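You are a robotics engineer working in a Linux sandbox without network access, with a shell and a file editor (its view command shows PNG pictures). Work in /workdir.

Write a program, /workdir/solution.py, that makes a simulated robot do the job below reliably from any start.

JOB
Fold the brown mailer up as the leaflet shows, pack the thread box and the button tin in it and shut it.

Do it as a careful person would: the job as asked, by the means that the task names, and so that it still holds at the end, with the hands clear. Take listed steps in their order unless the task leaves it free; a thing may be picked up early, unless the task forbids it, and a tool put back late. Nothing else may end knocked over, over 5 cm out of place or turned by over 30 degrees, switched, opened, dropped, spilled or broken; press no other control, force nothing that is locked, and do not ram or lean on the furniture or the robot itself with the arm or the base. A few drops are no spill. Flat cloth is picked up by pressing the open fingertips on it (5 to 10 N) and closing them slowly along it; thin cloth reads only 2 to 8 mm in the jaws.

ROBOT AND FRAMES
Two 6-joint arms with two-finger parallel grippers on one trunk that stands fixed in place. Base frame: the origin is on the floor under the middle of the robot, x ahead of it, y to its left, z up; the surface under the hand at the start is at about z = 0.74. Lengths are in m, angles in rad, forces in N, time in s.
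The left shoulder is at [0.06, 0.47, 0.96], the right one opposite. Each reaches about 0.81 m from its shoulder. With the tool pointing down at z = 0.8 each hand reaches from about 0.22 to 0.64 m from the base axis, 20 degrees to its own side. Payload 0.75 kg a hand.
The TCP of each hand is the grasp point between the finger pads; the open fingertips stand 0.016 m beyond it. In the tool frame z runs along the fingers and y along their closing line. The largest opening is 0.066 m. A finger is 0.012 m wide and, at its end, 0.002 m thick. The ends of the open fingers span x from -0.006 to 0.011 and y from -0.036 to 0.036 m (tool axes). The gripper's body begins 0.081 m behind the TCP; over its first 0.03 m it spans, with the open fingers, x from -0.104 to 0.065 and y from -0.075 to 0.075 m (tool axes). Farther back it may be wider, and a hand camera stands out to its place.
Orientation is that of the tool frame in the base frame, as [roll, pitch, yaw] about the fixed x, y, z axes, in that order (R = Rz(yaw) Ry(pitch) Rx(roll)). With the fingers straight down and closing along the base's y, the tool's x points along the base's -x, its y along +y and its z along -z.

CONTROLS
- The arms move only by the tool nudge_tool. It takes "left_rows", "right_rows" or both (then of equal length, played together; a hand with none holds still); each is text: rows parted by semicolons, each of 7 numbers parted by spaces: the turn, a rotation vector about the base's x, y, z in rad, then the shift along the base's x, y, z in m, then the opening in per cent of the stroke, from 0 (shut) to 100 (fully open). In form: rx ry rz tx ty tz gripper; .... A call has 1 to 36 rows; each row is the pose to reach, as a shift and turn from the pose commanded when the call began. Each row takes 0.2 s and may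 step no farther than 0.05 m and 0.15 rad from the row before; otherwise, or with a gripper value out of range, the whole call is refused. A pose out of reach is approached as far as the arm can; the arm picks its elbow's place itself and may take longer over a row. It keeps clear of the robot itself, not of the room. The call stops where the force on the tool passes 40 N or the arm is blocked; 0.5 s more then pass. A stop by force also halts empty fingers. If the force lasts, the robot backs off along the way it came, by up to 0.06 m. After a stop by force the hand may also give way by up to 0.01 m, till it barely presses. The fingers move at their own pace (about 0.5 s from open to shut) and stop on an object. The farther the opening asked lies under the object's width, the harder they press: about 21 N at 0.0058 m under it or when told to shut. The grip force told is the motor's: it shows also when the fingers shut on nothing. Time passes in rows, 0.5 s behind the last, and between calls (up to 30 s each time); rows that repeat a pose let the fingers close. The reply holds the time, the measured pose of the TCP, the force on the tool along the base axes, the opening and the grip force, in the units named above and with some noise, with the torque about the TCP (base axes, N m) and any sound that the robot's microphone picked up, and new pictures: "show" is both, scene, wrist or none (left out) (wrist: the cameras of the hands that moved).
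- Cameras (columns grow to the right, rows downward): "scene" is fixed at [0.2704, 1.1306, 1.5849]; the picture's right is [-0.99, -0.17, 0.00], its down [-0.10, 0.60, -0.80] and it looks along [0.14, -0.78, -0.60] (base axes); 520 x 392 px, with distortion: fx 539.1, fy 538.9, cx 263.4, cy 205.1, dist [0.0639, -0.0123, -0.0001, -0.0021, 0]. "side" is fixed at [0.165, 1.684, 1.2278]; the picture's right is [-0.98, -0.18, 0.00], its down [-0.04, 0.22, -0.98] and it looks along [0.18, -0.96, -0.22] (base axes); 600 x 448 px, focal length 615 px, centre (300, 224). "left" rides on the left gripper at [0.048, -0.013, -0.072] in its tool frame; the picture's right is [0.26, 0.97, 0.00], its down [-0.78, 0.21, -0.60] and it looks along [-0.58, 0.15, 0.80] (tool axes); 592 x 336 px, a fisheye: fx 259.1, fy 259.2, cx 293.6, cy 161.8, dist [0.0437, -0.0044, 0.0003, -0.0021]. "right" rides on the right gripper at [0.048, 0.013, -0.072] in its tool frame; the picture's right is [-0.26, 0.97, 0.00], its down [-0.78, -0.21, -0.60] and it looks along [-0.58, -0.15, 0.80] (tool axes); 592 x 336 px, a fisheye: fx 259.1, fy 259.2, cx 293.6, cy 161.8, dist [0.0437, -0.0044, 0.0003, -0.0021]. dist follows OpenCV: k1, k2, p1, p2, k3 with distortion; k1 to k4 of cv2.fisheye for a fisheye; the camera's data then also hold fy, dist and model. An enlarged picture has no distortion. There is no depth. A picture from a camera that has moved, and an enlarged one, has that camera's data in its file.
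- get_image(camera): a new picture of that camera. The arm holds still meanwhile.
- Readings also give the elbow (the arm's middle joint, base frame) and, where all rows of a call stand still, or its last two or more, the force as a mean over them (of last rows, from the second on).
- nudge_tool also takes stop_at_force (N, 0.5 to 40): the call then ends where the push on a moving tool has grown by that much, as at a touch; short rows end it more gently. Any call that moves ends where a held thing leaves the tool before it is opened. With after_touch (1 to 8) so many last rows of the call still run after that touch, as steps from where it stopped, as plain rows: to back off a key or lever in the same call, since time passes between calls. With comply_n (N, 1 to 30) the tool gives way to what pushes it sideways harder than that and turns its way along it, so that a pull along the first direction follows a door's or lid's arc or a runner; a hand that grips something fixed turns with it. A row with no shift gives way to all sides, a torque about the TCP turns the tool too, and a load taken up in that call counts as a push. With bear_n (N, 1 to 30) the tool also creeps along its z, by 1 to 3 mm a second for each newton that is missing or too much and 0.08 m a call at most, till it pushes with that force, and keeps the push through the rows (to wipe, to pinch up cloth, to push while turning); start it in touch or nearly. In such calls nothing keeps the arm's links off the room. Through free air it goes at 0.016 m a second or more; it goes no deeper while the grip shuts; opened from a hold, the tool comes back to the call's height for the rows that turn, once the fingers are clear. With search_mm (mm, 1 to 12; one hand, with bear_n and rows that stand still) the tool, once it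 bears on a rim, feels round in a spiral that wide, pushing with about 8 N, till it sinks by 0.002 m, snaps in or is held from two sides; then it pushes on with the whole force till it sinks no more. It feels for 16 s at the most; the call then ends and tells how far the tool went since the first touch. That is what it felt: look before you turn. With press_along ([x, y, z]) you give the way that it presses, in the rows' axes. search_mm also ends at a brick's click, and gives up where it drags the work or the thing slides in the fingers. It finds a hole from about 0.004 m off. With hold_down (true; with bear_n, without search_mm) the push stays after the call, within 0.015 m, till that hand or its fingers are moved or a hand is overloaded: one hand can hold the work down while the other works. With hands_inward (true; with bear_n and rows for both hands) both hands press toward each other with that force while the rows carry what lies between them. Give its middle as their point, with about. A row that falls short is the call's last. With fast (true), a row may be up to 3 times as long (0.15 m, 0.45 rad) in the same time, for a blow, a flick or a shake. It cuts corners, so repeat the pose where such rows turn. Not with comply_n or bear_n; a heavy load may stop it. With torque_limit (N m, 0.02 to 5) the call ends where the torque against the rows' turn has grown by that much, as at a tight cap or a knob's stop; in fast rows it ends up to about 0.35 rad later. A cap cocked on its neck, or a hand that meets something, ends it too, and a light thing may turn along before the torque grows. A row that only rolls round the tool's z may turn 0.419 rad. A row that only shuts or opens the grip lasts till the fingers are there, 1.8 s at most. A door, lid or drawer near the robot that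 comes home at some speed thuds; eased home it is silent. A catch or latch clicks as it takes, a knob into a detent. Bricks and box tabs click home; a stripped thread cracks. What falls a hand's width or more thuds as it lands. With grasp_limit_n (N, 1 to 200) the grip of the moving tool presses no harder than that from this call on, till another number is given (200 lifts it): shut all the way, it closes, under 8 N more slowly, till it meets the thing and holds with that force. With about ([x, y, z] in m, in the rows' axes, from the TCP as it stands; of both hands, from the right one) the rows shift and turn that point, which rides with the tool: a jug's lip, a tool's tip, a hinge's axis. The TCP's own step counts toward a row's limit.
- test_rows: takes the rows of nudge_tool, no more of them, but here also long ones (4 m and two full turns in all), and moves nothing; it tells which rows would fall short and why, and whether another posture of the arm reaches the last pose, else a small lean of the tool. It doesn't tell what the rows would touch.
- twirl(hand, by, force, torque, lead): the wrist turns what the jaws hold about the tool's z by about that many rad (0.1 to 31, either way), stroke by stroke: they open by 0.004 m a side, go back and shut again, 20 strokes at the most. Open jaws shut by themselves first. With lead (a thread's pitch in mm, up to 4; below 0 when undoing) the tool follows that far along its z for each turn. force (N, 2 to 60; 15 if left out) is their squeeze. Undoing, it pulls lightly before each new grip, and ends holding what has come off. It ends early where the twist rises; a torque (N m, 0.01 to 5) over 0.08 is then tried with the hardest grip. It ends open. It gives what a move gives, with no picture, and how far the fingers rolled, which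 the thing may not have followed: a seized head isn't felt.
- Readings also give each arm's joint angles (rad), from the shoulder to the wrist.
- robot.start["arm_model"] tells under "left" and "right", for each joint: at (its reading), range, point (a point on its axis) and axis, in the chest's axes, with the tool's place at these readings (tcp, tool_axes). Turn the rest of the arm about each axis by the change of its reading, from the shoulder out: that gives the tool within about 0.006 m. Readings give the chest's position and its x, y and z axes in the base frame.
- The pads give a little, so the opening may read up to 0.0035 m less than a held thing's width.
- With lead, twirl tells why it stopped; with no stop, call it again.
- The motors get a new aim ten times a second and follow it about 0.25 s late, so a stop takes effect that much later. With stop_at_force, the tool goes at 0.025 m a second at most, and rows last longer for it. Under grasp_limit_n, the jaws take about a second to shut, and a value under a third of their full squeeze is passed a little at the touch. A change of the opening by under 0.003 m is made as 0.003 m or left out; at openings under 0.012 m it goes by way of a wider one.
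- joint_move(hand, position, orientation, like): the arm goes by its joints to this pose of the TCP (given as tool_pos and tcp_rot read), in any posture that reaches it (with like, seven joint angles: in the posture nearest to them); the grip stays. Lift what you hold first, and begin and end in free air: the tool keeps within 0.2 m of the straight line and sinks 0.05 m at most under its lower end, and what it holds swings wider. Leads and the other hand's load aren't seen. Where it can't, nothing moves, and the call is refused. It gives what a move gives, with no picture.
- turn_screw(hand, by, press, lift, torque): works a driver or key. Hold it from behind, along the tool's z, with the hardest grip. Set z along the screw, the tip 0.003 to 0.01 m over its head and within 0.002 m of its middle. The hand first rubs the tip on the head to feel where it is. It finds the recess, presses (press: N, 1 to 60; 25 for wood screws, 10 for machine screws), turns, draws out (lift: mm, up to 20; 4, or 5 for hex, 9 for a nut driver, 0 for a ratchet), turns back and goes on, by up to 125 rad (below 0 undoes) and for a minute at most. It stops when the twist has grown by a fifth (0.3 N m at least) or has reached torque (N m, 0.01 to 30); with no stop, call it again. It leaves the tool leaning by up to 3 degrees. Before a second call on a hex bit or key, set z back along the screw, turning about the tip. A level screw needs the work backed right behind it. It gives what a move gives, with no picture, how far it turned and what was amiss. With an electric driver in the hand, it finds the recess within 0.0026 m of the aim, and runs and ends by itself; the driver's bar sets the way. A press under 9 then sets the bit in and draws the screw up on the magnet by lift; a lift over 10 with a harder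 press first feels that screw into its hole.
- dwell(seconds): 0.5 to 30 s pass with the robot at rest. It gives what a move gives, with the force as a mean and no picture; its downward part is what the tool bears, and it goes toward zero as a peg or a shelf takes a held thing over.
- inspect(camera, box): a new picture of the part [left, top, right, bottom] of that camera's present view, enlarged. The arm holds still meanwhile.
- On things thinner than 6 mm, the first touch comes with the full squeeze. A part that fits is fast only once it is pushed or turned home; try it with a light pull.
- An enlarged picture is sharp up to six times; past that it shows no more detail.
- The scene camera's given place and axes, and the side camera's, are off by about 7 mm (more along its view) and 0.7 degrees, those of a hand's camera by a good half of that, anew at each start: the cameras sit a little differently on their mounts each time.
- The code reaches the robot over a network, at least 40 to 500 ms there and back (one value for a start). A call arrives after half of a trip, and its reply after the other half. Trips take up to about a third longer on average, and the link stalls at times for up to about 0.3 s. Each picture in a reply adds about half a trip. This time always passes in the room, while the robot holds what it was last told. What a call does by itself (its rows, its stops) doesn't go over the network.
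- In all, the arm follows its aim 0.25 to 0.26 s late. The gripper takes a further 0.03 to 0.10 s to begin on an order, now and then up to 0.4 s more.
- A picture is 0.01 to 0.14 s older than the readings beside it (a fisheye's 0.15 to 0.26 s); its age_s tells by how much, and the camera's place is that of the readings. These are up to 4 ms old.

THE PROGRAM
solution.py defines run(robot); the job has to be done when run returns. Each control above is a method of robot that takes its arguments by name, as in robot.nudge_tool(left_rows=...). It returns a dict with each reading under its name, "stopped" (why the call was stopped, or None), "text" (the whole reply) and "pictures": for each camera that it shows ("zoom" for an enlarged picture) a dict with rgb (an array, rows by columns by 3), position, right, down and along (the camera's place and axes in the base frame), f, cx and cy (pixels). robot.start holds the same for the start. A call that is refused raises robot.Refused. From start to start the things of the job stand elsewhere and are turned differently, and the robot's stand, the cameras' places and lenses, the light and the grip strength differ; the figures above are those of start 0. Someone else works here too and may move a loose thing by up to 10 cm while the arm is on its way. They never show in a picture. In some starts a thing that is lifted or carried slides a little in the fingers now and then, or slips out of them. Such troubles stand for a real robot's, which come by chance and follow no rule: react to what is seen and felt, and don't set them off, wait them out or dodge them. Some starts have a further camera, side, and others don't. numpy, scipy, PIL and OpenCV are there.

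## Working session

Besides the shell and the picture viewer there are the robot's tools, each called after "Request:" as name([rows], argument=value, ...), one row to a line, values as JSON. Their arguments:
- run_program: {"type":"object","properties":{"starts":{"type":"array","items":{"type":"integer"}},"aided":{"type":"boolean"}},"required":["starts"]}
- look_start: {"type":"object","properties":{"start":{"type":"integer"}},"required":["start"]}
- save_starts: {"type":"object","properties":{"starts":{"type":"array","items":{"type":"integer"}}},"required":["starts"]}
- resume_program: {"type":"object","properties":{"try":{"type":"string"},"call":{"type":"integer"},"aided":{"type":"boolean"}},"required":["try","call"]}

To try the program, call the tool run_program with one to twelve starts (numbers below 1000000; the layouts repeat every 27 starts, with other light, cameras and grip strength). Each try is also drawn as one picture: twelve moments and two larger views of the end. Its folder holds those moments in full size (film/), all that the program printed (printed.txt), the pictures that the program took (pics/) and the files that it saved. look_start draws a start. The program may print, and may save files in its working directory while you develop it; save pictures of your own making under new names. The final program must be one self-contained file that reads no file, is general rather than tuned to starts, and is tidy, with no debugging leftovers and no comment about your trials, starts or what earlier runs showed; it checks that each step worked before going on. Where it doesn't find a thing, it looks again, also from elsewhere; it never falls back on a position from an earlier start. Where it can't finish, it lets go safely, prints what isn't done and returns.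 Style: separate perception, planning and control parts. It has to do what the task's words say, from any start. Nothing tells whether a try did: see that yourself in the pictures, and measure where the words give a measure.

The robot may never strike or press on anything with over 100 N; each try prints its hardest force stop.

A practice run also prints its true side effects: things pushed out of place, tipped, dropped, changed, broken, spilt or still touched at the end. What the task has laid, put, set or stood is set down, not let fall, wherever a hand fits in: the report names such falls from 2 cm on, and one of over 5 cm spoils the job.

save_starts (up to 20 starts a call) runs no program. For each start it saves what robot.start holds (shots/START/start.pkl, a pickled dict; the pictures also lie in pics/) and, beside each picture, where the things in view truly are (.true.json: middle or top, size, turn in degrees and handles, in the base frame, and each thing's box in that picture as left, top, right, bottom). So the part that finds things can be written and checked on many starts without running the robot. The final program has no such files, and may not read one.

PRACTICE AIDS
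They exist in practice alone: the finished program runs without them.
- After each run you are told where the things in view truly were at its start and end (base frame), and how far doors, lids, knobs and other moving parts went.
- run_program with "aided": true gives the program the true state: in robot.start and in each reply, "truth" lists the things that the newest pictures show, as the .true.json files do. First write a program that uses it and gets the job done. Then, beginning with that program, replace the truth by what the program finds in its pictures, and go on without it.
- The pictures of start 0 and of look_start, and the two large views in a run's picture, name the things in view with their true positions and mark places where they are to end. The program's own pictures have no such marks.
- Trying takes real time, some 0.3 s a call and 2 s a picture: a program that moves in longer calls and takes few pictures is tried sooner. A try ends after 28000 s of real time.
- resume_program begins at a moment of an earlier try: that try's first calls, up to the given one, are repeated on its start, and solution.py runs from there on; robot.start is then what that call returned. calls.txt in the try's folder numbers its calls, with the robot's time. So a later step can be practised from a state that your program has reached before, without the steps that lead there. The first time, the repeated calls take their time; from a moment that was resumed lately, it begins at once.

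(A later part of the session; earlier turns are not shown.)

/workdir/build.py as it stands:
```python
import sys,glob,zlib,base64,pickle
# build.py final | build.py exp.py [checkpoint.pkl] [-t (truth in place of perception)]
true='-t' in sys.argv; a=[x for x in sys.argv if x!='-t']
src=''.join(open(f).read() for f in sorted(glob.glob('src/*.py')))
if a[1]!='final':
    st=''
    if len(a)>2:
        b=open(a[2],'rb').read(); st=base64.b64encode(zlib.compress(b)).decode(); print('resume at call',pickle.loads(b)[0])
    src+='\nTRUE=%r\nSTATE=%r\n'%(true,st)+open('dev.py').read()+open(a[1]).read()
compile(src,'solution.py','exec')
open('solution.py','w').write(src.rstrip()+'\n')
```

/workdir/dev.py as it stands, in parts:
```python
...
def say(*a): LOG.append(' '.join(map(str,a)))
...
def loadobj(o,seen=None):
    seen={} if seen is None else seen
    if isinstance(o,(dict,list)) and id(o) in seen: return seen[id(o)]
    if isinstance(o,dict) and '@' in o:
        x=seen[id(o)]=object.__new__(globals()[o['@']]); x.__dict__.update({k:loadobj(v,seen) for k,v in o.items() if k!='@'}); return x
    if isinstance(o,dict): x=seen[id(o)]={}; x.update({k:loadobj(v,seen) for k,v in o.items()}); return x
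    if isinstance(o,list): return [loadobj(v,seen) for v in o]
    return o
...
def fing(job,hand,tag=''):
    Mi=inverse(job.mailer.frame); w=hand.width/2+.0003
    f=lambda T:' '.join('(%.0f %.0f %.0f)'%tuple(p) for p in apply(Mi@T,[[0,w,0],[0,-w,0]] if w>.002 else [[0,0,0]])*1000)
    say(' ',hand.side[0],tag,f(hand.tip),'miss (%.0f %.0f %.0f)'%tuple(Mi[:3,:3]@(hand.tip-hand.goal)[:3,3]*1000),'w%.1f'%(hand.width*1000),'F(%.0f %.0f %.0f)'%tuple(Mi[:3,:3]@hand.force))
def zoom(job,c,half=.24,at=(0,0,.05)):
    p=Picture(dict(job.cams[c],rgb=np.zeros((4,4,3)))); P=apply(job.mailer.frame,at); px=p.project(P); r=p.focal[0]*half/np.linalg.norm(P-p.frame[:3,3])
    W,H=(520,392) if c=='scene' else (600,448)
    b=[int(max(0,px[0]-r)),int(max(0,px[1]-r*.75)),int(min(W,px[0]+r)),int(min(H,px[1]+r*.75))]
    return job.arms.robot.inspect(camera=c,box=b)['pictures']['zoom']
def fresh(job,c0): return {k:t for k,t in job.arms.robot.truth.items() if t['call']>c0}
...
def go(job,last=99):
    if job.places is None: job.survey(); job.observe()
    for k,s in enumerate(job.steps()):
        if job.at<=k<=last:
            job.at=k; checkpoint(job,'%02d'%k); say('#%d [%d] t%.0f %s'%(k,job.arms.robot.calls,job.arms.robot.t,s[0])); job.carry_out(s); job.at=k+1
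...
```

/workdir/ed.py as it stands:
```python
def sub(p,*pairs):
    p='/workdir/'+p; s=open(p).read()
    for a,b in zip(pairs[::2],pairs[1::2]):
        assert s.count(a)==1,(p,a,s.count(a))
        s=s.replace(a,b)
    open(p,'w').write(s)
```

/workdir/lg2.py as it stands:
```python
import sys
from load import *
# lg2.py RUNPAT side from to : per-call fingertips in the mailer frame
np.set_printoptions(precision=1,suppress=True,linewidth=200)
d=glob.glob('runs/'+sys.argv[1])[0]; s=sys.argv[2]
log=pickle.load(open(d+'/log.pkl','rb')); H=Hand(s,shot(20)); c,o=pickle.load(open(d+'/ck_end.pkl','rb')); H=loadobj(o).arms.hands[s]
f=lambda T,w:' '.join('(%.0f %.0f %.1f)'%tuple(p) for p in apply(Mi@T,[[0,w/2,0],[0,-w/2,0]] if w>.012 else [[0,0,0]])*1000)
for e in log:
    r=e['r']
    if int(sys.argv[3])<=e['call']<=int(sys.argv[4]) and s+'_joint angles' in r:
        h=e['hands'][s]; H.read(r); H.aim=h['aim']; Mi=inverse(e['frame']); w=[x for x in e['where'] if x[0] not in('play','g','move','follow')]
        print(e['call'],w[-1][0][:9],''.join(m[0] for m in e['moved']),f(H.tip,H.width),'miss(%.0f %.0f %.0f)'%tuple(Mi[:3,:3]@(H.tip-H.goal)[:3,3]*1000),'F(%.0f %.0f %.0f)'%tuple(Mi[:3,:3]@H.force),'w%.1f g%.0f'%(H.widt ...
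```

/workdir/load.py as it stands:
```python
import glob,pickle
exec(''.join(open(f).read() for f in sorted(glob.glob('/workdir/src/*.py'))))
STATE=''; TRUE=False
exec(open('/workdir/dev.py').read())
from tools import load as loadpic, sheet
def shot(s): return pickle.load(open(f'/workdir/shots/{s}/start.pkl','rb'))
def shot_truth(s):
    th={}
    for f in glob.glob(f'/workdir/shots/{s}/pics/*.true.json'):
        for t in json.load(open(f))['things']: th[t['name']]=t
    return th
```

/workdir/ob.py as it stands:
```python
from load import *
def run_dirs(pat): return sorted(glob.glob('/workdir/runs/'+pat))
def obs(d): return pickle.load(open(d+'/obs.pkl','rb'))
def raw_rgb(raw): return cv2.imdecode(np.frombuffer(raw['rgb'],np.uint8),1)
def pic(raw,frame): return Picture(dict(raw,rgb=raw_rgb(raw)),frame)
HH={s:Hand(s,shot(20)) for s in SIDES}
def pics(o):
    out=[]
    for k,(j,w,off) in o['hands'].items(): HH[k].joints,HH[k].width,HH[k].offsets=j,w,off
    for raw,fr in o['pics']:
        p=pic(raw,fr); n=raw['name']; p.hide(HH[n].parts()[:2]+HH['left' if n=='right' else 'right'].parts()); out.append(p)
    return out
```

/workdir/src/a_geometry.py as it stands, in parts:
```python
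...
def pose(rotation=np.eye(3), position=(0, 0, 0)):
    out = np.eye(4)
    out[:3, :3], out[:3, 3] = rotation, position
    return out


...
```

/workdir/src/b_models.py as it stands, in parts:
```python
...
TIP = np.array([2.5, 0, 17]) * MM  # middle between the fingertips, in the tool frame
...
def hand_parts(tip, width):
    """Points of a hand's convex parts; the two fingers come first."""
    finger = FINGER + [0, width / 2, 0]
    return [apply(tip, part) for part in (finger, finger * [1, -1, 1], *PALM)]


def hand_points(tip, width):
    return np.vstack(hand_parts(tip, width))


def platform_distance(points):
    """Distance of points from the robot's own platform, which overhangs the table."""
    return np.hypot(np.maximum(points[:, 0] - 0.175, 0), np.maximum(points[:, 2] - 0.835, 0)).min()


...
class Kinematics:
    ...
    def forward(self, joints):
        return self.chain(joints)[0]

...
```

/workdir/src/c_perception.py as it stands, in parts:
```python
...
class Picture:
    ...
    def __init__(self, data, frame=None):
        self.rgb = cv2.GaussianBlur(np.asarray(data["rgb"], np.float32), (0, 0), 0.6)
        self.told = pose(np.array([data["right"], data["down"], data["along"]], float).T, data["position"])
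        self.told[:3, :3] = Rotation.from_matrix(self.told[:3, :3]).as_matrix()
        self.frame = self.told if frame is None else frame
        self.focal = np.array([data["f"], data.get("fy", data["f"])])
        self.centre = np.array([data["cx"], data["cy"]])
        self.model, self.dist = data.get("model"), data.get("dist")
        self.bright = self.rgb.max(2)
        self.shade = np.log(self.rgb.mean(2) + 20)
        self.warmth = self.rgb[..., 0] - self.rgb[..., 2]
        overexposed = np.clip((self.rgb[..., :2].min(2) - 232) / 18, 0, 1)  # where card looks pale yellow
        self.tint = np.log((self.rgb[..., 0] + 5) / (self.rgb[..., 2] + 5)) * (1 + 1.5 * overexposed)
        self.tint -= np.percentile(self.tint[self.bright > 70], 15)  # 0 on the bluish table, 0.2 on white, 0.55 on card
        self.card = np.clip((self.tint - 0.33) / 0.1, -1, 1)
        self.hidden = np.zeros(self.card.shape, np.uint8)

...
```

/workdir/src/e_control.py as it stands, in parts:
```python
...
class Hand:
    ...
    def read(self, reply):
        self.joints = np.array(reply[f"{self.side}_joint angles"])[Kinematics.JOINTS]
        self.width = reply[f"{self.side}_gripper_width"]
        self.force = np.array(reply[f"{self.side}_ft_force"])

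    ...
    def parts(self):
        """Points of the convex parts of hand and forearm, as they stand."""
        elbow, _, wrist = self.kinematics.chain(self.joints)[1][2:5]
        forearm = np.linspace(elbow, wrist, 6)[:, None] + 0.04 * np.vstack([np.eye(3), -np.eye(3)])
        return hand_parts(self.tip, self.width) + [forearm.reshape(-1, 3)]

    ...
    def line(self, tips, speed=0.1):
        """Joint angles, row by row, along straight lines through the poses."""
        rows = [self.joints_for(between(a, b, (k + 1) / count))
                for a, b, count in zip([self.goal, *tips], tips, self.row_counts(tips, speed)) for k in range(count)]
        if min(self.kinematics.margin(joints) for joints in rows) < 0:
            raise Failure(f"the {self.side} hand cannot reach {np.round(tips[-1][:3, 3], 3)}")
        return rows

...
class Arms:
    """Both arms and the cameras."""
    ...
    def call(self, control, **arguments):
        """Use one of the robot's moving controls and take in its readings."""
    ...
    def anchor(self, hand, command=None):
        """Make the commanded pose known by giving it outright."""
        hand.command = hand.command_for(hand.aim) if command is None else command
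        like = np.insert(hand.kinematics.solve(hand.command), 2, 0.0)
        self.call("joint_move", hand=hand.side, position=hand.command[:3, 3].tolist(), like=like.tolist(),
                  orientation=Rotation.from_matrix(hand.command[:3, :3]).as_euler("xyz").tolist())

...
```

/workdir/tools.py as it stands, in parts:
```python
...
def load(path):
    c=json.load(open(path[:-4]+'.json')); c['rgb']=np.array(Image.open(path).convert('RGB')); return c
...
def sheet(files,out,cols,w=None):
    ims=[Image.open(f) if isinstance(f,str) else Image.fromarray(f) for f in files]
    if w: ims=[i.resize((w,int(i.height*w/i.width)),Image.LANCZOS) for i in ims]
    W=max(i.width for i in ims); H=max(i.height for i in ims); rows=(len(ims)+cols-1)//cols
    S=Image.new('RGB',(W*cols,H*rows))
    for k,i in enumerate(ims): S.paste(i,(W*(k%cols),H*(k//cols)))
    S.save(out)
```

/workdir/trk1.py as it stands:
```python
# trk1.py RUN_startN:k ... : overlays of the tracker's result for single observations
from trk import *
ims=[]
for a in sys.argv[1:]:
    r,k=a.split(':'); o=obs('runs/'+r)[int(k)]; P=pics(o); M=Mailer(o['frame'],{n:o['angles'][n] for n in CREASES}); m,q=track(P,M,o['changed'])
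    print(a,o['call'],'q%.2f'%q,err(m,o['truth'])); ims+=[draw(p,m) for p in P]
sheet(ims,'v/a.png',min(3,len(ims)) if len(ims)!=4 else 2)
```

View /workdir/v/a.png

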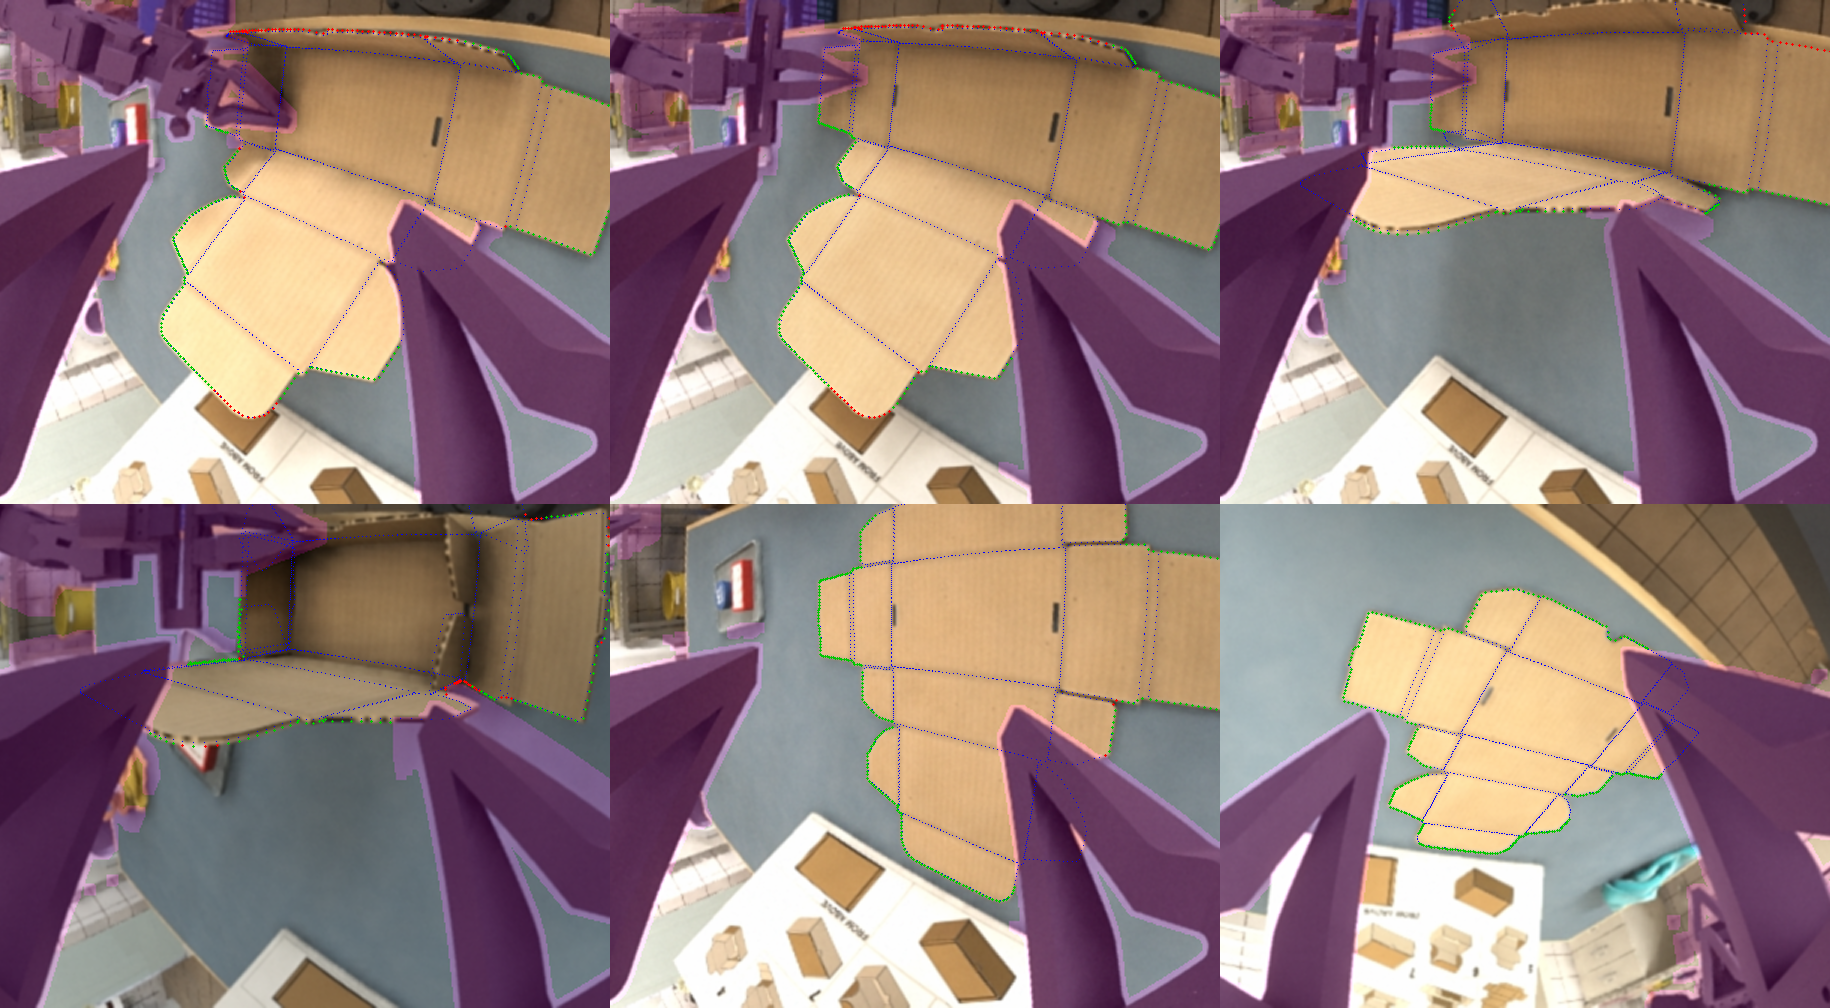

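```bash
cd /workdir && python3 - <<'E'
import pickle
log=pickle.load(open('runs/064_start50/log.pkl','rb'))
for e in log:
    if e['call'] in(186,293,396): print(e['call'],e['fn'],e['moved'],e['r']['text'][:420].replace('\n',' | '),'\n')
E
python3 lg2.py 064_start50 left 172 187; python3 lg2.py 064_start50 right 281 294; grep -h -A2 '^ O\[35\]' runs/06[0-4]*/say.txt | grep -v '^#' | cut -c1-45 | paste - - - | cut -c1-110
```

```text
186 nudge_tool ['left'] t: 352.4 | left_tool_pos: [0.2514, 0.3683, 0.7786] | left_tcp_rot: [2.299, 0.133, -0.23] | left_ft_force: [3.9, 1.4, 1.9] | left_torque: [-0.21, 0.14, -0.17] | left_gripper_width: 0.0 | left_grip_force: 6.9 | left_joint angles: [-0.161, 0.45, 0.0, 2.485, 0.929, 0.963, 1.965] | left_elbow: [0.2419, 0.4998, 1.2039] | left hand out of reach, approached as far as the arm can: row 31 (row 31: the arm would meet the robot's body; short by 0 

293 joint_move [] t: 548.5 | left_tool_pos: [0.2922, 0.2535, 0.7948] | left_tcp_rot: [-3.14, 0.632, 1.477] | left_ft_force: [0.0, -2.2, 8.7] | left_torque: [0.12, -0.17, 0.13] | left_gripper_width: 0.0027 | left_grip_force: 15.4 | left_joint angles: [0.386, 0.288, 0.0, 2.44, 1.279, 0.632, -2.431] | left_elbow: [0.1921, 0.416, 1.2309] | right_tool_pos: [0.2663, 0.0514, 0.7619] | right_tcp_rot: [-2.359, -0.232, 0.464] | right_ft_force: [2.1, 0.2, 3.5] | right_ 

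396 nudge_tool ['right'] t: 760.9 | left_tool_pos: [0.2919, 0.1301, 0.7938] | left_tcp_rot: [3.122, 0.634, 1.463] | left_ft_force: [1.8, -0.7, 0.3] | left_torque: [-0.05, 0.04, -0.07] | left_gripper_width: 0.0027 | left_grip_force: 17.5 | left_joint angles: [0.744, 0.407, 0.0, 2.196, 1.361, 0.496, -2.157] | left_elbow: [0.1881, 0.3529, 1.212] | right_tool_pos: [0.3392, 0.0457, 0.8136] | right_tcp_rot: [-3.138, -0.208, 0.007] | right_ft_force: [2.5, 7.9, 4.5] | righ 

173 call l (91 141 39.0) miss(-3 -10 19) F(-2 0 -0) w0.0 g25 row 29 (left hand): the held thing left the tool; 
174 call  (92 141 39.3) miss(-2 -10 20) F(-2 -1 1) w0.0 g25  
175 call  (92 144 31.8) miss(-2 -7 12) F(2 0 3) w0.0 g24  
176 call lr (90 152 15.4) miss(-4 1 -4) F(3 0 3) w0.0 g25  
177 call l (80 116 18.7) miss(-2 0 -2) F(5 0 -7) w0.0 g24  
178 call l (85 115 22.4) miss(3 -1 2) F(-2 0 -6) w0.0 g25  
179 call l (79 116 18.1) miss(-4 -0 -2) F(2 -1 3) w0.0 g25  
180 call l (35 55 19.5) miss(-2 2 -4) F(-7 3 5) w0.0 g24  
181 call  (36 55 19.3) miss(-1 2 -4) F(-5 2 3) w0.0 g24  
182 call l (17 104 24.3) miss(-2 -0 0) F(5 -1 -8) w0.0 g24  
183 call l (-0 147 62.8) miss(-2 -0 0) F(5 -0 -7) w0.0 g25  
184 call l (19 147 183.5) (8 104 231.7) miss(-0 1 -2) F(-8 -1 -0) w65.9 g0  
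186 call l (-77 154 25.1) miss(8 -2 5) F(4 1 2) w0.0 g7  
187 call l (-77 154 25.1) miss(0 0 0) F(3 2 2) w0.0 g7  
282 call r (91 -154 2.9) miss(-3 -0 -3) F(1 1 6) w0.0 g6  
283 call r (92 -123 6.4) miss(7 -5 -3) F(-6 -11 6) w0.0 g6  
284 call r (90 -122 6.4) miss(5 -4 -3) F(1 -3 -5) w0.0 g5  
285 call r (91 -123 6.4) miss(5 -5 -3) F(10 6 -8) w0.0 g5  
286 call r (33 -48 27.6) miss(-13 6 1) F(-9 -13 5) w0.0 g5  
287 call  (33 -47 26.8) miss(-13 6 0) F(-4 -6 4) w0.0 g6  
288 call r (20 -102 29.3) miss(-10 2 -5) F(7 10 -10) w0.0 g6  
289 call r (7 -144 71.7) miss(-11 4 -2) F(4 9 -8) w0.0 g5  
290 call r (9 -104 231.5) (20 -148 183.1) miss(2 -1 -2) F(-11 -12 -1) w66.1 g0  
292 call r (-84 -156 19.0) miss(2 -1 -2) F(1 1 3) w0.0 g20  
293 call  (-85 -155 19.0) miss(1 -0 -2) F(2 0 4) w0.0 g20  
294 call l (-85 -155 19.0) miss(0 0 0) F(1 1 3) w0.0 g19  
 O[35] q0.98 (315 192 y5) d(2 3 1)  	 O[50] q1.00 (355 222 y0) d(2 2 0)  	--
 O[35] q0.94 (336 92 y10) d(1 -3 -0)  	 O[50] q0.99 (372 206 y4) d(1 -2 -0)  	--
 O[35] q0.99 (314 192 y5) d(1 3 1)  	 O[50] q0.99 (354 221 y1) d(1 2 1)  	--
 O[35] q1.00 (398 171 y5) d(-6 1 0)  	 O[51] q0.99 (453 215 y1) d(-6 1 -1)  	--
 O[35] q0.99 (314 192 y5) d(1 3 1)  	 O[50] q0.99 (356 221 y1) d(1 2 -0)  	--
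 O[35] q1.00 (397 172 y5) d(-7 2 0)  	 O[51] q1.00 (453 217 y2) d(-5 2 -0)  	--
 O[35] q0.99 (313 191 y5) d(0 2 1)  	 O[51] q1.00 (356 220 y1) d(1 2 0)  	--
 O[35] q0.94 (335 92 y10) d(0 -3 -0)  	 O[50] q1.00 (372 199 y5) d(1 -3 -1)  	--
 O[35] q0.99 (396 171 y5) d(-8 1 0)  	 O[51] q1.00 (454 218 y1) d(-7 2 -1)  	--
 O[35] q0.98 (400 161 y15) d(-1 -1 0)  	 O[51] q1.00 (449 222 y8) d(1 -1 -0)  	--
 O[35] q1.00 (313 190 y4) d(0 1 0)  	 O[51] q0.99 (357 212 y2) d(1 1 0)  	--
 O[35] q1.00 (375 167 y6) d(2 8 1)  	 O[50] q0.99 (403 225 y1) d(1 9 1)  	--
 O[35] q0.99 (327 249 y11) d(-1 -1 -0)  	 O[49] q0.99 (362 216 y9) d(-1 -2 0)  	--
 O[35] q1.00 (398 172 y5) d(-6 2 0)  	 O[51] q0.99 (447 226 y0) d(-6 2 0)  	--
 O[35] q0.89 (251 169 y-13) d(1 -3 -1)  	 O[51] q1.00 (355 213 y-6) d(1 -4 -1)  	
```

```bash
cd /workdir && python3 lg2.py 064_start50 right 345 368 | cut -c1-130; echo; python3 lg2.py 064_start50 left 355 368 | cut -c1-100; python3 - <<'E'
from load import *
log=pickle.load(open('runs/064_start50/log.pkl','rb')); J=loadobj(pickle.load(open('runs/064_start50/ck_end.pkl','rb'))[1])
for e in log:
    if e['call'] in(186,292):
        s=e['moved'][0]; H=J.arms.hands[s]; H.read(e['r']); H.aim=e['hands'][s]['aim']
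        for nm,T in(('tip',H.kinematics.forward(H.joints)@pose(position=TIP)),('cmd',e['hands'][s]['cmd']@pose(position=TIP))):
            print(s,nm,[ '%.0f'%(platform_distance(p)*1000) for p in hand_parts(T,0)],'elbow/forearm %.0f'%(platform_distance(H.parts()[-1])*1000), min(hand_points(T,0),key=lambda p:platform_distance(p[None]))*1000)
        print(e['r']['text'].split('out of reach')[1][:200])
E
```

```text
345 call r (-34 -261 70.7) (-12 -199 74.1) miss(-0 1 2) F(6 8 -4) w65.9 g0  
346 call r (-10 -120 98.1) (-10 -54 98.7) miss(2 -0 4) F(-6 -14 0) w65.5 g0  
347 call r (-11 -92 36.4) (-11 -49 37.2) miss(1 5 6) F(1 1 5) w42.1 g1  
348 call r (-9 -88 23.8) (-9 -63 22.2) miss(3 2 11) F(-7 -15 9) w25.7 g4  
349 call r (-7 -81 21.2) miss(5 3 10) F(7 12 -0) w8.5 g31  
350 call r (-9 -87 20.7) (-9 -73 21.8) miss(3 5 10) F(-1 1 -0) w14.2 g2  
351 call r (-11 -87 43.8) (-11 -73 44.0) miss(-1 5 12) F(-6 -12 -1) w14.2 g2  
352 call r (-10 -82 43.6) miss(0 3 12) F(-4 -8 1) w9.5 g15  
353 call r (-10 -82 32.2) miss(-0 3 11) F(1 -1 21) w9.4 g14  
354 call l (-10 -82 28.3) miss(-1 3 7) F(2 2 18) w8.8 g12  
355 call l (-10 -83 26.7) miss(-1 2 6) F(-1 -6 17) w8.3 g23  
356 call l (-10 -82 27.2) miss(-0 3 6) F(-1 -4 16) w8.3 g23  
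357 call l (-10 -83 27.2) miss(-1 2 6) F(2 -5 16) w8.3 g23  
358 call l (-11 -83 26.1) miss(-1 2 5) F(0 -5 17) w8.3 g23  
359 call l (-10 -83 26.4) miss(-1 2 5) F(-0 -4 17) w8.3 g23  
360 call l (-11 -83 26.4) miss(-1 2 5) F(1 -2 16) w8.3 g24  
361 call r (-12 -89 21.2) (-12 -75 21.2) miss(-2 3 0) F(1 4 -3) w14.2 g1  
362 call r (-12 -88 33.1) (-12 -73 33.2) miss(-2 4 1) F(1 5 -7) w14.6 g1  
363 call r (-12 -81 34.2) miss(-2 4 2) F(4 10 -1) w8.5 g22  
364 call r (-18 -83 25.7) miss(-8 2 5) F(-0 1 19) w8.3 g22  
365 call r (-16 -82 26.4) miss(-6 3 5) F(-8 -13 0) w8.3 g22  
366 call r (-11 -93 27.9) (-12 -67 28.2) miss(-2 5 7) F(-3 -5 -1) w26.3 g1  
367 call r (-18 -95 77.5) (-18 -69 77.7) miss(-1 3 2) F(1 2 -6) w26.3 g0  
368 call r (7 -102 232.3) (18 -147 184.7) miss(1 1 -1) F(10 9 -2) w66.1 g0  

355 call l (-42 30 34.0) (-69 30 34.1) miss(-3 7 -8) F(-3 2 2) w26.3 g0  
356 call l (-41 58 84.2) (-68 58 84.4) miss(-2 2 -1) F(5 -4 -6) w26.3 g0  
357 call l (11 69 75.0) (11 101 75.3) miss(-1 -0 -1) F(-4 6 1) w32.2 g0  
358 call l (27 67 33.8) (27 100 33.6) miss(1 -1 -0) F(-5 4 4) w32.2 g0  
359 call l (29 85 32.2) miss(2 1 -2) F(-4 6 3) w2.0 g33  
360 call l (20 88 25.3) miss(2 3 -1) F(9 -4 19) w2.0 g33  
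361 call r (20 88 25.5) miss(2 3 -1) F(9 -3 22) w2.0 g33  
362 call r (21 88 25.7) miss(2 4 -1) F(8 -3 23) w1.8 g33  
363 call r (20 88 25.6) miss(1 4 -1) F(7 -1 23) w1.8 g33  
364 call r (18 86 25.6) miss(-1 1 -1) F(8 -4 20) w2.0 g33  
365 call r (18 87 25.2) miss(-1 2 -1) F(5 -1 22) w2.0 g33  
366 call r (18 87 25.2) miss(-1 2 -1) F(5 -2 23) w2.0 g33  
367 call r (18 87 26.1) miss(-1 2 -0) F(4 -1 23) w2.0 g33  
368 call r (17 87 25.6) miss(-1 3 -1) F(4 -0 23) w2.0 g33  
left tip ['62', '64', '67', '74', '5', '125'] elbow/forearm 116 [171.7 475.6 840.3]
left cmd ['54', '50', '48', '59', '11', '112'] elbow/forearm 116 [173.1 461.6 846.5]
, approached as far as the arm can: row 31 (row 31: the arm would meet the robot's body; short by 0.005 m and 0.07 rad)
right_tool_pos: [0.3382, 0.0701, 0.7554]
right_tcp_rot: [-3.075, 0.684, -1.468]

right tip ['80', '65', '49', '70', '3', '120'] elbow/forearm 107 [177.5 -51.6 818.3]
right cmd ['77', '62', '50', '68', '0', '118'] elbow/forearm 107 [173.3 -48.7 822.6]
, approached as far as the arm can: row 27 (row 27: the arm would meet the robot's body; short by 0.003 m and 0.035 rad)
right joints allow a turn about the tool's z of: [0.0, -5.411]
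chest position: 
```

```bash
cd /workdir && cat > raw.py <<'E'
# raw.py RUN_startN call... : enlarged crops of the pictures of the observations at these calls
from ob import *
import sys
ims=[]; O=obs('runs/'+sys.argv[1])
for o in O:
    if str(o['call']) in sys.argv[2:]:
        for raw,fr in o['pics']: ims.append(cv2.resize(raw_rgb(raw)[:230,130:470],None,fx=2,fy=2,interpolation=cv2.INTER_CUBIC))
sheet(ims,'v/a.png',min(3,len(ims)) if len(ims)!=4 else 2)
E
python3 raw.py 064_start50 185 344 369 376 450
```

```text
(no output)
```

View /workdir/v/a.png

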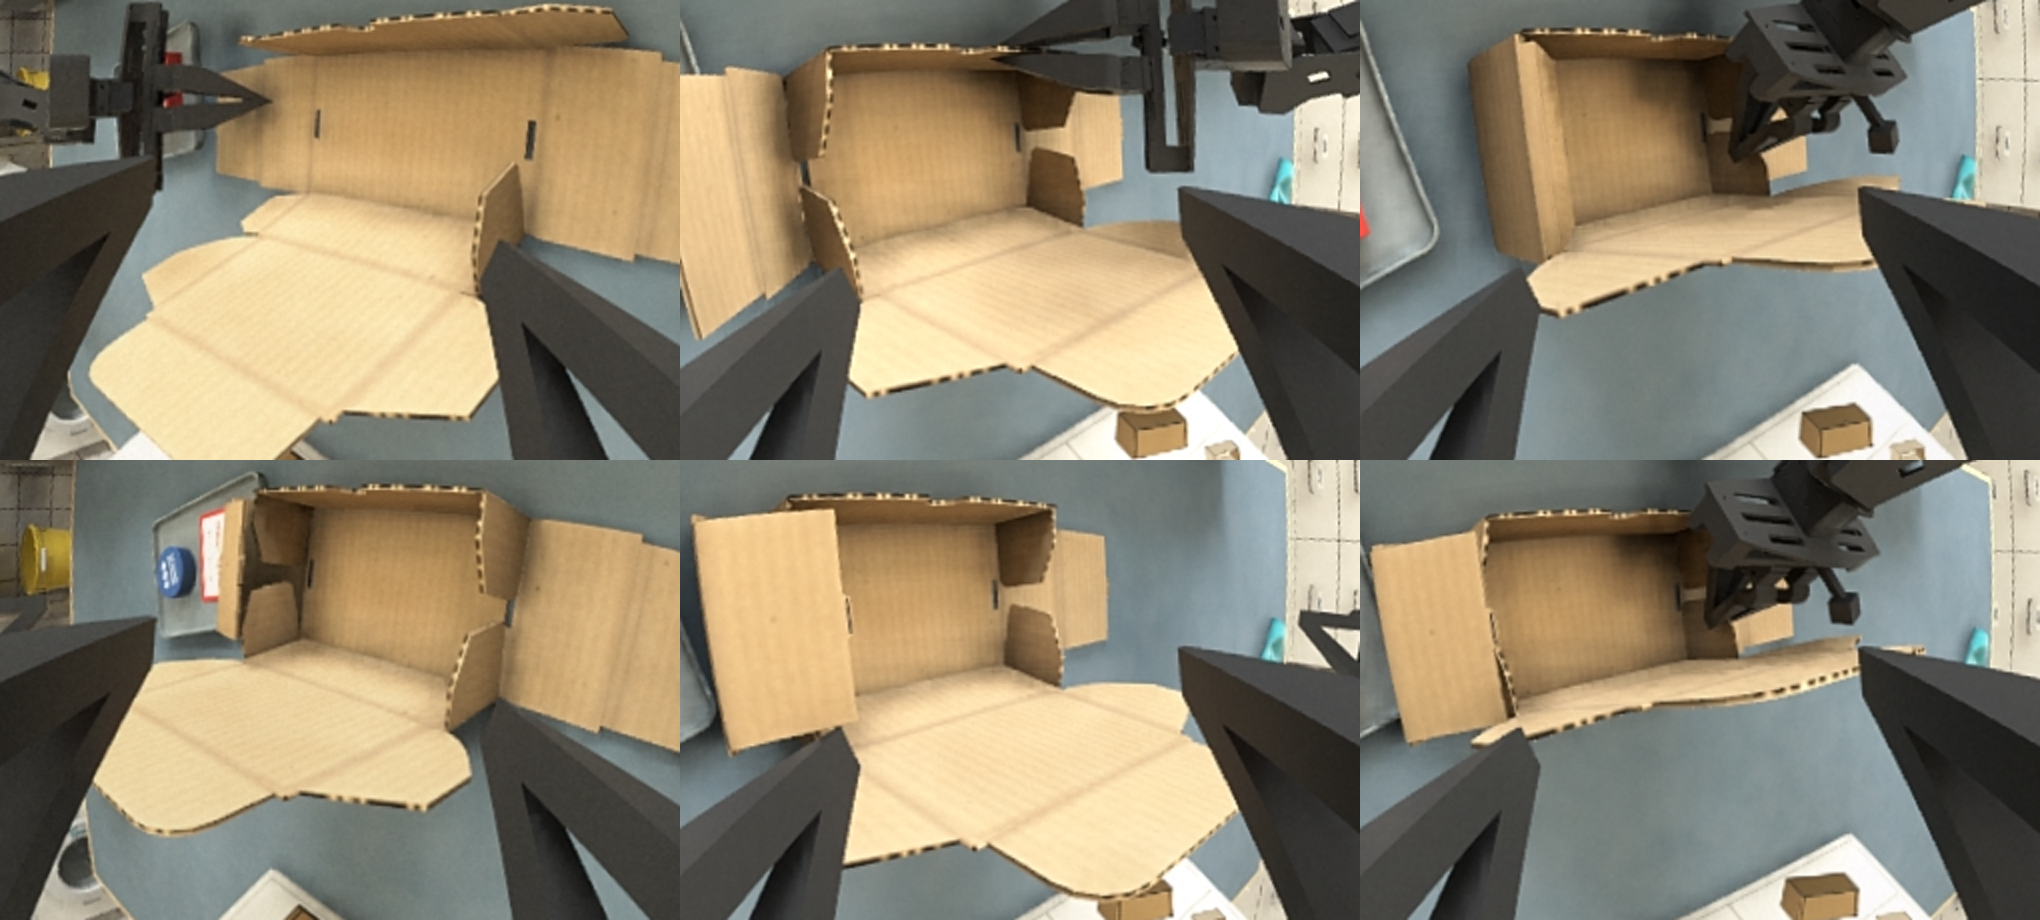

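```bash
cd /workdir
cat > exp.py <<'E'
def watch_calls(job,names,only):
    call0=Arms.call
    def call(self,control,**kw):
        call0(self,control,**kw)
        if any(f.name in names for f in traceback.extract_stack()) and control!='joint_move':
            for k,h in self.hands.items():
                if k+'_rows' in kw: fing(job,h)
            c0=self.robot.calls; zoom(job,'scene',.2); T=fresh(job,c0); say('  S[%d]'%self.robot.calls,line(T,lambda n,a:n in only))
    Arms.call=call
def experiment(job):
    watch_calls(job,('fold_ear',),('back','lid','left back ear','left wing'))
    go(job,4)
E
cp src/f_skills.py /tmp/f_now.py; python3 build.py exp.py runs/064_start50/ck_04.pkl
```

```text
resume at call 144
```

Request:
resume_program(try="064_start50", call=144, aided=true)

```text
start 50: the program ran to its end; ended at 321 s after 29 calls; force stops 0; side effects: parcel right side is still touched; picture: runs/065_start50/film.png
truly, at the start (base frame, m): brown mailer middle [0.25, 0.172, 0.741], turned -102.0 degrees; thread box middle [0.335, -0.087, 0.753], turned 9.0 degrees; brown mailer inside top [0.254, 0.171, 0.743], turned -102.0 degrees; button tin middle [0.354, -0.17, 0.752], turned 23.0 degrees; brown mailer left lid wing middle [0.428, 0.235, 0.741], turned to 0.0 degrees (shut 90.0, open 0.0); brown mailer left back ear middle [0.351, 0.26, 0.741], turned to 0.0 degrees (shut 90.0, open 0.0); brown mailer lid middle [0.407, 0.138, 0.741], turned to -0.0 degrees (shut 90.0, open 0.0); goods tray middle [0.344, -0.126, 0.746], turned 13.0 degrees; brown mailer back wall middle [0.33, 0.155, 0.741], turned to -0.0 degrees (shut 90.0, open 0.0); brown mailer left outer wall middle [0.275, 0.287, 0.741], turned to -0.0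 degrees (shut 90.0, open 0.0); brown mailer right lid wing middle [0.387, 0.042, 0.741], turned to 0.0 degrees (shut 90.0, open 0.0); brown mailer tuck flap middle [0.481, 0.123, 0.741], turned to -0.0 degrees (shut 90.0, open 0.0); brown mailer left wall top middle [0.282, 0.319, 0.741], turned to -0.0 degrees (shut 90.0, open 0.0); brown mailer right back ear middle [0.306, 0.05, 0.741], turned to 0.0 degrees (shut 90.0, open 0.0); brown mailer left inner wall middle [0.288, 0.351, 0.741], turned to -0.0 degrees (shut 90.0, open 0.0); brown mailer right inner wall middle [0.212, -0.007, 0.741], turned to -0.0 degrees (shut 90.0, open 0.0)
truly, at the end (base frame, m): brown mailer middle [0.35, 0.217, 0.742], turned -87.0 degrees; thread box middle [0.335, -0.087, 0.753], turned 9.0 degrees; brown mailer inside top [0.354, 0.217, 0.743], turned -87.0 degrees; button tin middle [0.354, -0.17, 0.752], turned 23.0 degrees; brown mailer right wall top middle [0.358, 0.066, 0.742], turned to 1.3 degrees (shut 90.0, open 0.0); brown mailer right outer wall middle [0.356, 0.099, 0.741], turned to -0.0 degrees (shut 90.0, open 0.0); brown mailer right front ear middle [0.299, 0.107, 0.769], turned to -8.7 degrees (shut 90.0, open 0.0); brown mailer right inner wall middle [0.359, 0.035, 0.742], turned to 0.0 degrees (shut 90.0, open 0.0); brown mailer left back ear middle [0.411, 0.327, 0.766], turned to -11.5 degrees (shut 90.0, open 0.0); brown mailer left lid wing middle [0.431, 0.32, 0.845], turned to 9.8 degrees (shut 90.0, open 0.0); brown mailer right back ear middle [0.422, 0.114, 0.766], turned to -11.5 degrees (shut 90.0, open 0.0); brown mailer left wall top middle [0.342, 0.368, 0.742], turned to -0.0 degrees (shut 90.0, open 0.0); brown mailer left outer wall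 middle [0.344, 0.335, 0.742], turned to 0.4 degrees (shut 90.0, open 0.0); brown mailer left inner wall middle [0.341, 0.4, 0.742], turned to -0.0 degrees (shut 90.0, open 0.0); brown mailer right lid wing middle [0.444, 0.123, 0.844], turned to 0.9 degrees (shut 90.0, open 0.0); brown mailer front wall middle [0.297, 0.214, 0.771], turned to 86.2 degrees (shut 90.0, open 0.0)
truly, parts that move: brown mailer left lid wing turns from 90 (shut) to 0 (open) degrees: 0 at the start, 0 to 11.9 on the way, 9.8 at the end; brown mailer left back ear turns from 90 (shut) to 0 (open) degrees: 0 at the start, -34.5 to 0.1 on the way, -11.5 at the end; brown mailer lid turns from 90 (shut) to 0 (open) degrees: -0 at the start, -0 to 3.2 on the way, 0.6 at the end; brown mailer back wall turns from 90 (shut) to 0 (open) degrees: -0 at the start, -0 to 149.9 on the way, 85.3 at the end; brown mailer left outer wall turns from 90 (shut) to 0 (open) degrees: -0 at the start, -0 to 0.8 on the way, 0.4 at the end; brown mailer right lid wing turns from 90 (shut) to 0 (open) degrees: 0 at the start, 0 to 1 on the way, 0.9 at the end; brown mailer tuck flap turns from 90 (shut) to 0 (open) degrees: -0 at the start, -0 to -0 on the way, 0 at the end; brown mailer left wall top turns from 90 (shut) to 0 (open) degrees: -0 at the start, -0 to -0 on the way, -0 at the end
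step 4 FAILURE IndexError index -1 is out of bounds for axis 0 with size 0 experiment:2055 go:2037 carry_out:1889 fold_ear:1761 fold_ear:1408 travel:1180 travel:1134 call:2051 zoom:1980 __init__:382 percenti
```

```bash
cd /workdir && cat runs/065*/say.txt | cut -c1-140
```

```text
#4 [144] t274 fold the left back ear in
 O[150] q0.97 (335 203 y5) d(1 -3 -0)  
 O[158] q0.99 (355 214 y2) d(3 -2 -0)  
 O[165] q0.96 (352 214 y2) d(1 -3 -0)  
 O[172] q0.98 (351 212 y2) d(-0 -6 -1)  
  [173] (left tool)
  l  (92 135 54) miss (-2 -16 35) w0.0 F(-2 -2 1)
FAILURE IndexError index -1 is out of bounds for axis 0 with size 0 experiment:2055 go:2037 carry_out:1889 fold_ear:1761 fold_ear:1408 trave
```

```bash
cd /workdir && python3 - <<'E'
from ed import sub
sub('src/c_perception.py','self.tint[self.bright > 70], 15)','self.tint[self.bright >= min(70, self.bright.mean())], 15)')
E
python3 build.py exp.py runs/064_start50/ck_04.pkl
```

```text
resume at call 144
```

Request:
resume_program(try="064_start50", call=144, aided=true)

```text
start 50: the program ran to its end; ended at 347 s after 50 calls; force stops 0; side effects: parcel right side is still touched; picture: runs/066_start50/film.png
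truly, at the start (base frame, m): brown mailer middle [0.25, 0.172, 0.741], turned -102.0 degrees; thread box middle [0.335, -0.087, 0.753], turned 9.0 degrees; brown mailer inside top [0.254, 0.171, 0.743], turned -102.0 degrees; button tin middle [0.354, -0.17, 0.752], turned 23.0 degrees; brown mailer left lid wing middle [0.428, 0.235, 0.741], turned to 0.0 degrees (shut 90.0, open 0.0); brown mailer left back ear middle [0.351, 0.26, 0.741], turned to 0.0 degrees (shut 90.0, open 0.0); brown mailer lid middle [0.407, 0.138, 0.741], turned to -0.0 degrees (shut 90.0, open 0.0); goods tray middle [0.344, -0.126, 0.746], turned 13.0 degrees; brown mailer back wall middle [0.33, 0.155, 0.741], turned to -0.0 degrees (shut 90.0, open 0.0); brown mailer left outer wall middle [0.275, 0.287, 0.741], turned to -0.0 degrees (shut 90.0, open 0.0); brown mailer right lid wing middle [0.387, 0.042, 0.741], turned to 0.0 degrees (shut 90.0, open 0.0); brown mailer tuck flap middle [0.481, 0.123, 0.741], turned to -0.0 degrees (shut 90.0, open 0.0); brown mailer left wall top middle [0.282, 0.319, 0.741], turned to -0.0 degrees (shut 90.0, open 0.0); brown mailer right back ear middle [0.306, 0.05, 0.741], turned to 0.0 degrees (shut 90.0, open 0.0); brown mailer left inner wall middle [0.288, 0.351, 0.741], turned to -0.0 degrees (shut 90.0, open 0.0); brown mailer right inner wall middle [0.212, -0.007, 0.741], turned to -0.0 degrees (shut 90.0, open 0.0)
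truly, at the end (base frame, m): brown mailer middle [0.35, 0.213, 0.742], turned -88.0 degrees; thread box middle [0.335, -0.087, 0.753], turned 9.0 degrees; brown mailer inside top [0.354, 0.213, 0.743], turned -88.0 degrees; button tin middle [0.354, -0.17, 0.752], turned 23.0 degrees; brown mailer right wall top middle [0.356, 0.062, 0.742], turned to 1.3 degrees (shut 90.0, open 0.0); brown mailer right outer wall middle [0.355, 0.095, 0.741], turned to -0.0 degrees (shut 90.0, open 0.0); brown mailer right front ear middle [0.298, 0.104, 0.769], turned to -8.7 degrees (shut 90.0, open 0.0); brown mailer right inner wall middle [0.357, 0.03, 0.742], turned to 0.0 degrees (shut 90.0, open 0.0); brown mailer right back ear middle [0.415, 0.108, 0.768], turned to -11.5 degrees (shut 90.0, open 0.0); brown mailer left lid wing middle [0.415, 0.313, 0.849], turned to 7.6 degrees (shut 90.0, open 0.0); brown mailer right lid wing middle [0.425, 0.117, 0.849], turned to 0.9 degrees (shut 90.0, open 0.0); brown mailer front wall middle [0.297, 0.211, 0.771], turned to 86.2 degrees (shut 90.0, open 0.0); brown mailer back wall middle [0.407, 0.215, 0.771], turned to 79.6 degrees (shut 90.0, open 0.0); brown mailer tuck flap middle [0.435, 0.216, 0.923], turned to 0.0 degrees (shut 90.0, open 0.0); brown mailer lid middle [0.421, 0.215, 0.849], turned to 0.3 degrees (shut 90.0, open 0.0); brown mailer left back ear middle [0.382, 0.301, 0.773], turned to 84.7 degrees (shut 90.0, open 0.0)
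truly, parts that move: brown mailer left lid wing turns from 90 (shut) to 0 (open) degrees: 0 at the start, 0 to 9.5 on the way, 7.6 at the end; brown mailer left back ear turns from 90 (shut) to 0 (open) degrees: 0 at the start, -27 to 148.2 on the way, 84.7 at the end; brown mailer lid turns from 90 (shut) to 0 (open) degrees: -0 at the start, -0 to 0.8 on the way, 0.3 at the end; brown mailer back wall turns from 90 (shut) to 0 (open) degrees: -0 at the start, -0 to 88.4 on the way, 79.6 at the end; brown mailer left outer wall turns from 90 (shut) to 0 (open) degrees: -0 at the start, -0 to 0.4 on the way, 0.3 at the end; brown mailer right lid wing turns from 90 (shut) to 0 (open) degrees: 0 at the start, 0 to 0.9 on the way, 0.9 at the end; brown mailer tuck flap turns from 90 (shut) to 0 (open) degrees: -0 at the start, -0 to -0 on the way, 0 at the end; brown mailer left wall top turns from 90 (shut) to 0 (open) degrees: -0 at the start, -0 to -0 on the way, -0 at the end
step 5 DONE
```

```bash
cd /workdir && cat runs/066*/say.txt | cut -c1-140
```

```text
#4 [144] t274 fold the left back ear in
 O[150] q0.95 (336 203 y5) d(2 -3 -0)  
 O[158] q0.99 (353 213 y2) d(2 -4 -0)  
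 O[165] q0.96 (351 215 y2) d(0 -3 -0)  
 O[171] q0.99 (348 212 y2) d(-1 -4 -1)  
  [172] (left tool)
  l  (92 133 58) miss (-2 -18 39) w0.0 F(-2 -1 1)
  S[173] (349 216 742 y3 t0) LBE=-12 LW=8
  l  (90 152 15) miss (-4 1 -4) w0.0 F(3 0 3)
  r  (-12 -127 7) miss (1 -1 4) w0.0 F(5 7 20)
  S[177] (349 215 742 y3 t0) LBE=-12 LW=8
  l  (84 126 18) miss (2 10 -2) w0.0 F(6 4 -7)
  S[179] (349 215 742 y3 t0) back=67 LBE=-15 LW=8
  l  (91 123 23) miss (9 7 3) w0.0 F(-0 6 -5)
  S[181] (349 215 745 y3 t2) back=72 LBE=-26 LW=8
  l  (86 123 21) miss (4 7 1) w0.0 F(7 8 6)
  S[183] (348 214 741 y3 t0) LBE=-27 LW=8
  l  (27 43 20) miss (-10 -10 -4) w0.0 F(-5 2 4)
  S[185] (350 213 742 y2 t0) back=80 LBE=147 LW=8
  S[187] (350 213 742 y2 t0) back=80 LBE=148 LW=8
  l  (10 93 25) miss (-9 -11 1) w0.0 F(4 -1 -6)
  S[189] (350 213 742 y2 t0) LBE=85 LW=8
  l  (-5 136 62) miss (-7 -11 -0) w0.0 F(5 0 -7)
  S[191] (350 213 742 y2 t0) LBE=85 LW=8
  l  (21 147 184) (9 104 232) miss (-0 1 -1) w65.7 F(-7 0 -1)
  S[193] (350 213 742 y2 t0) back=80 lid=0 LBE=85 LW=8
 O[194] q0.85 (352 207 y2) d(2 -6 -0)  back=80/80 LBE=88/85
```

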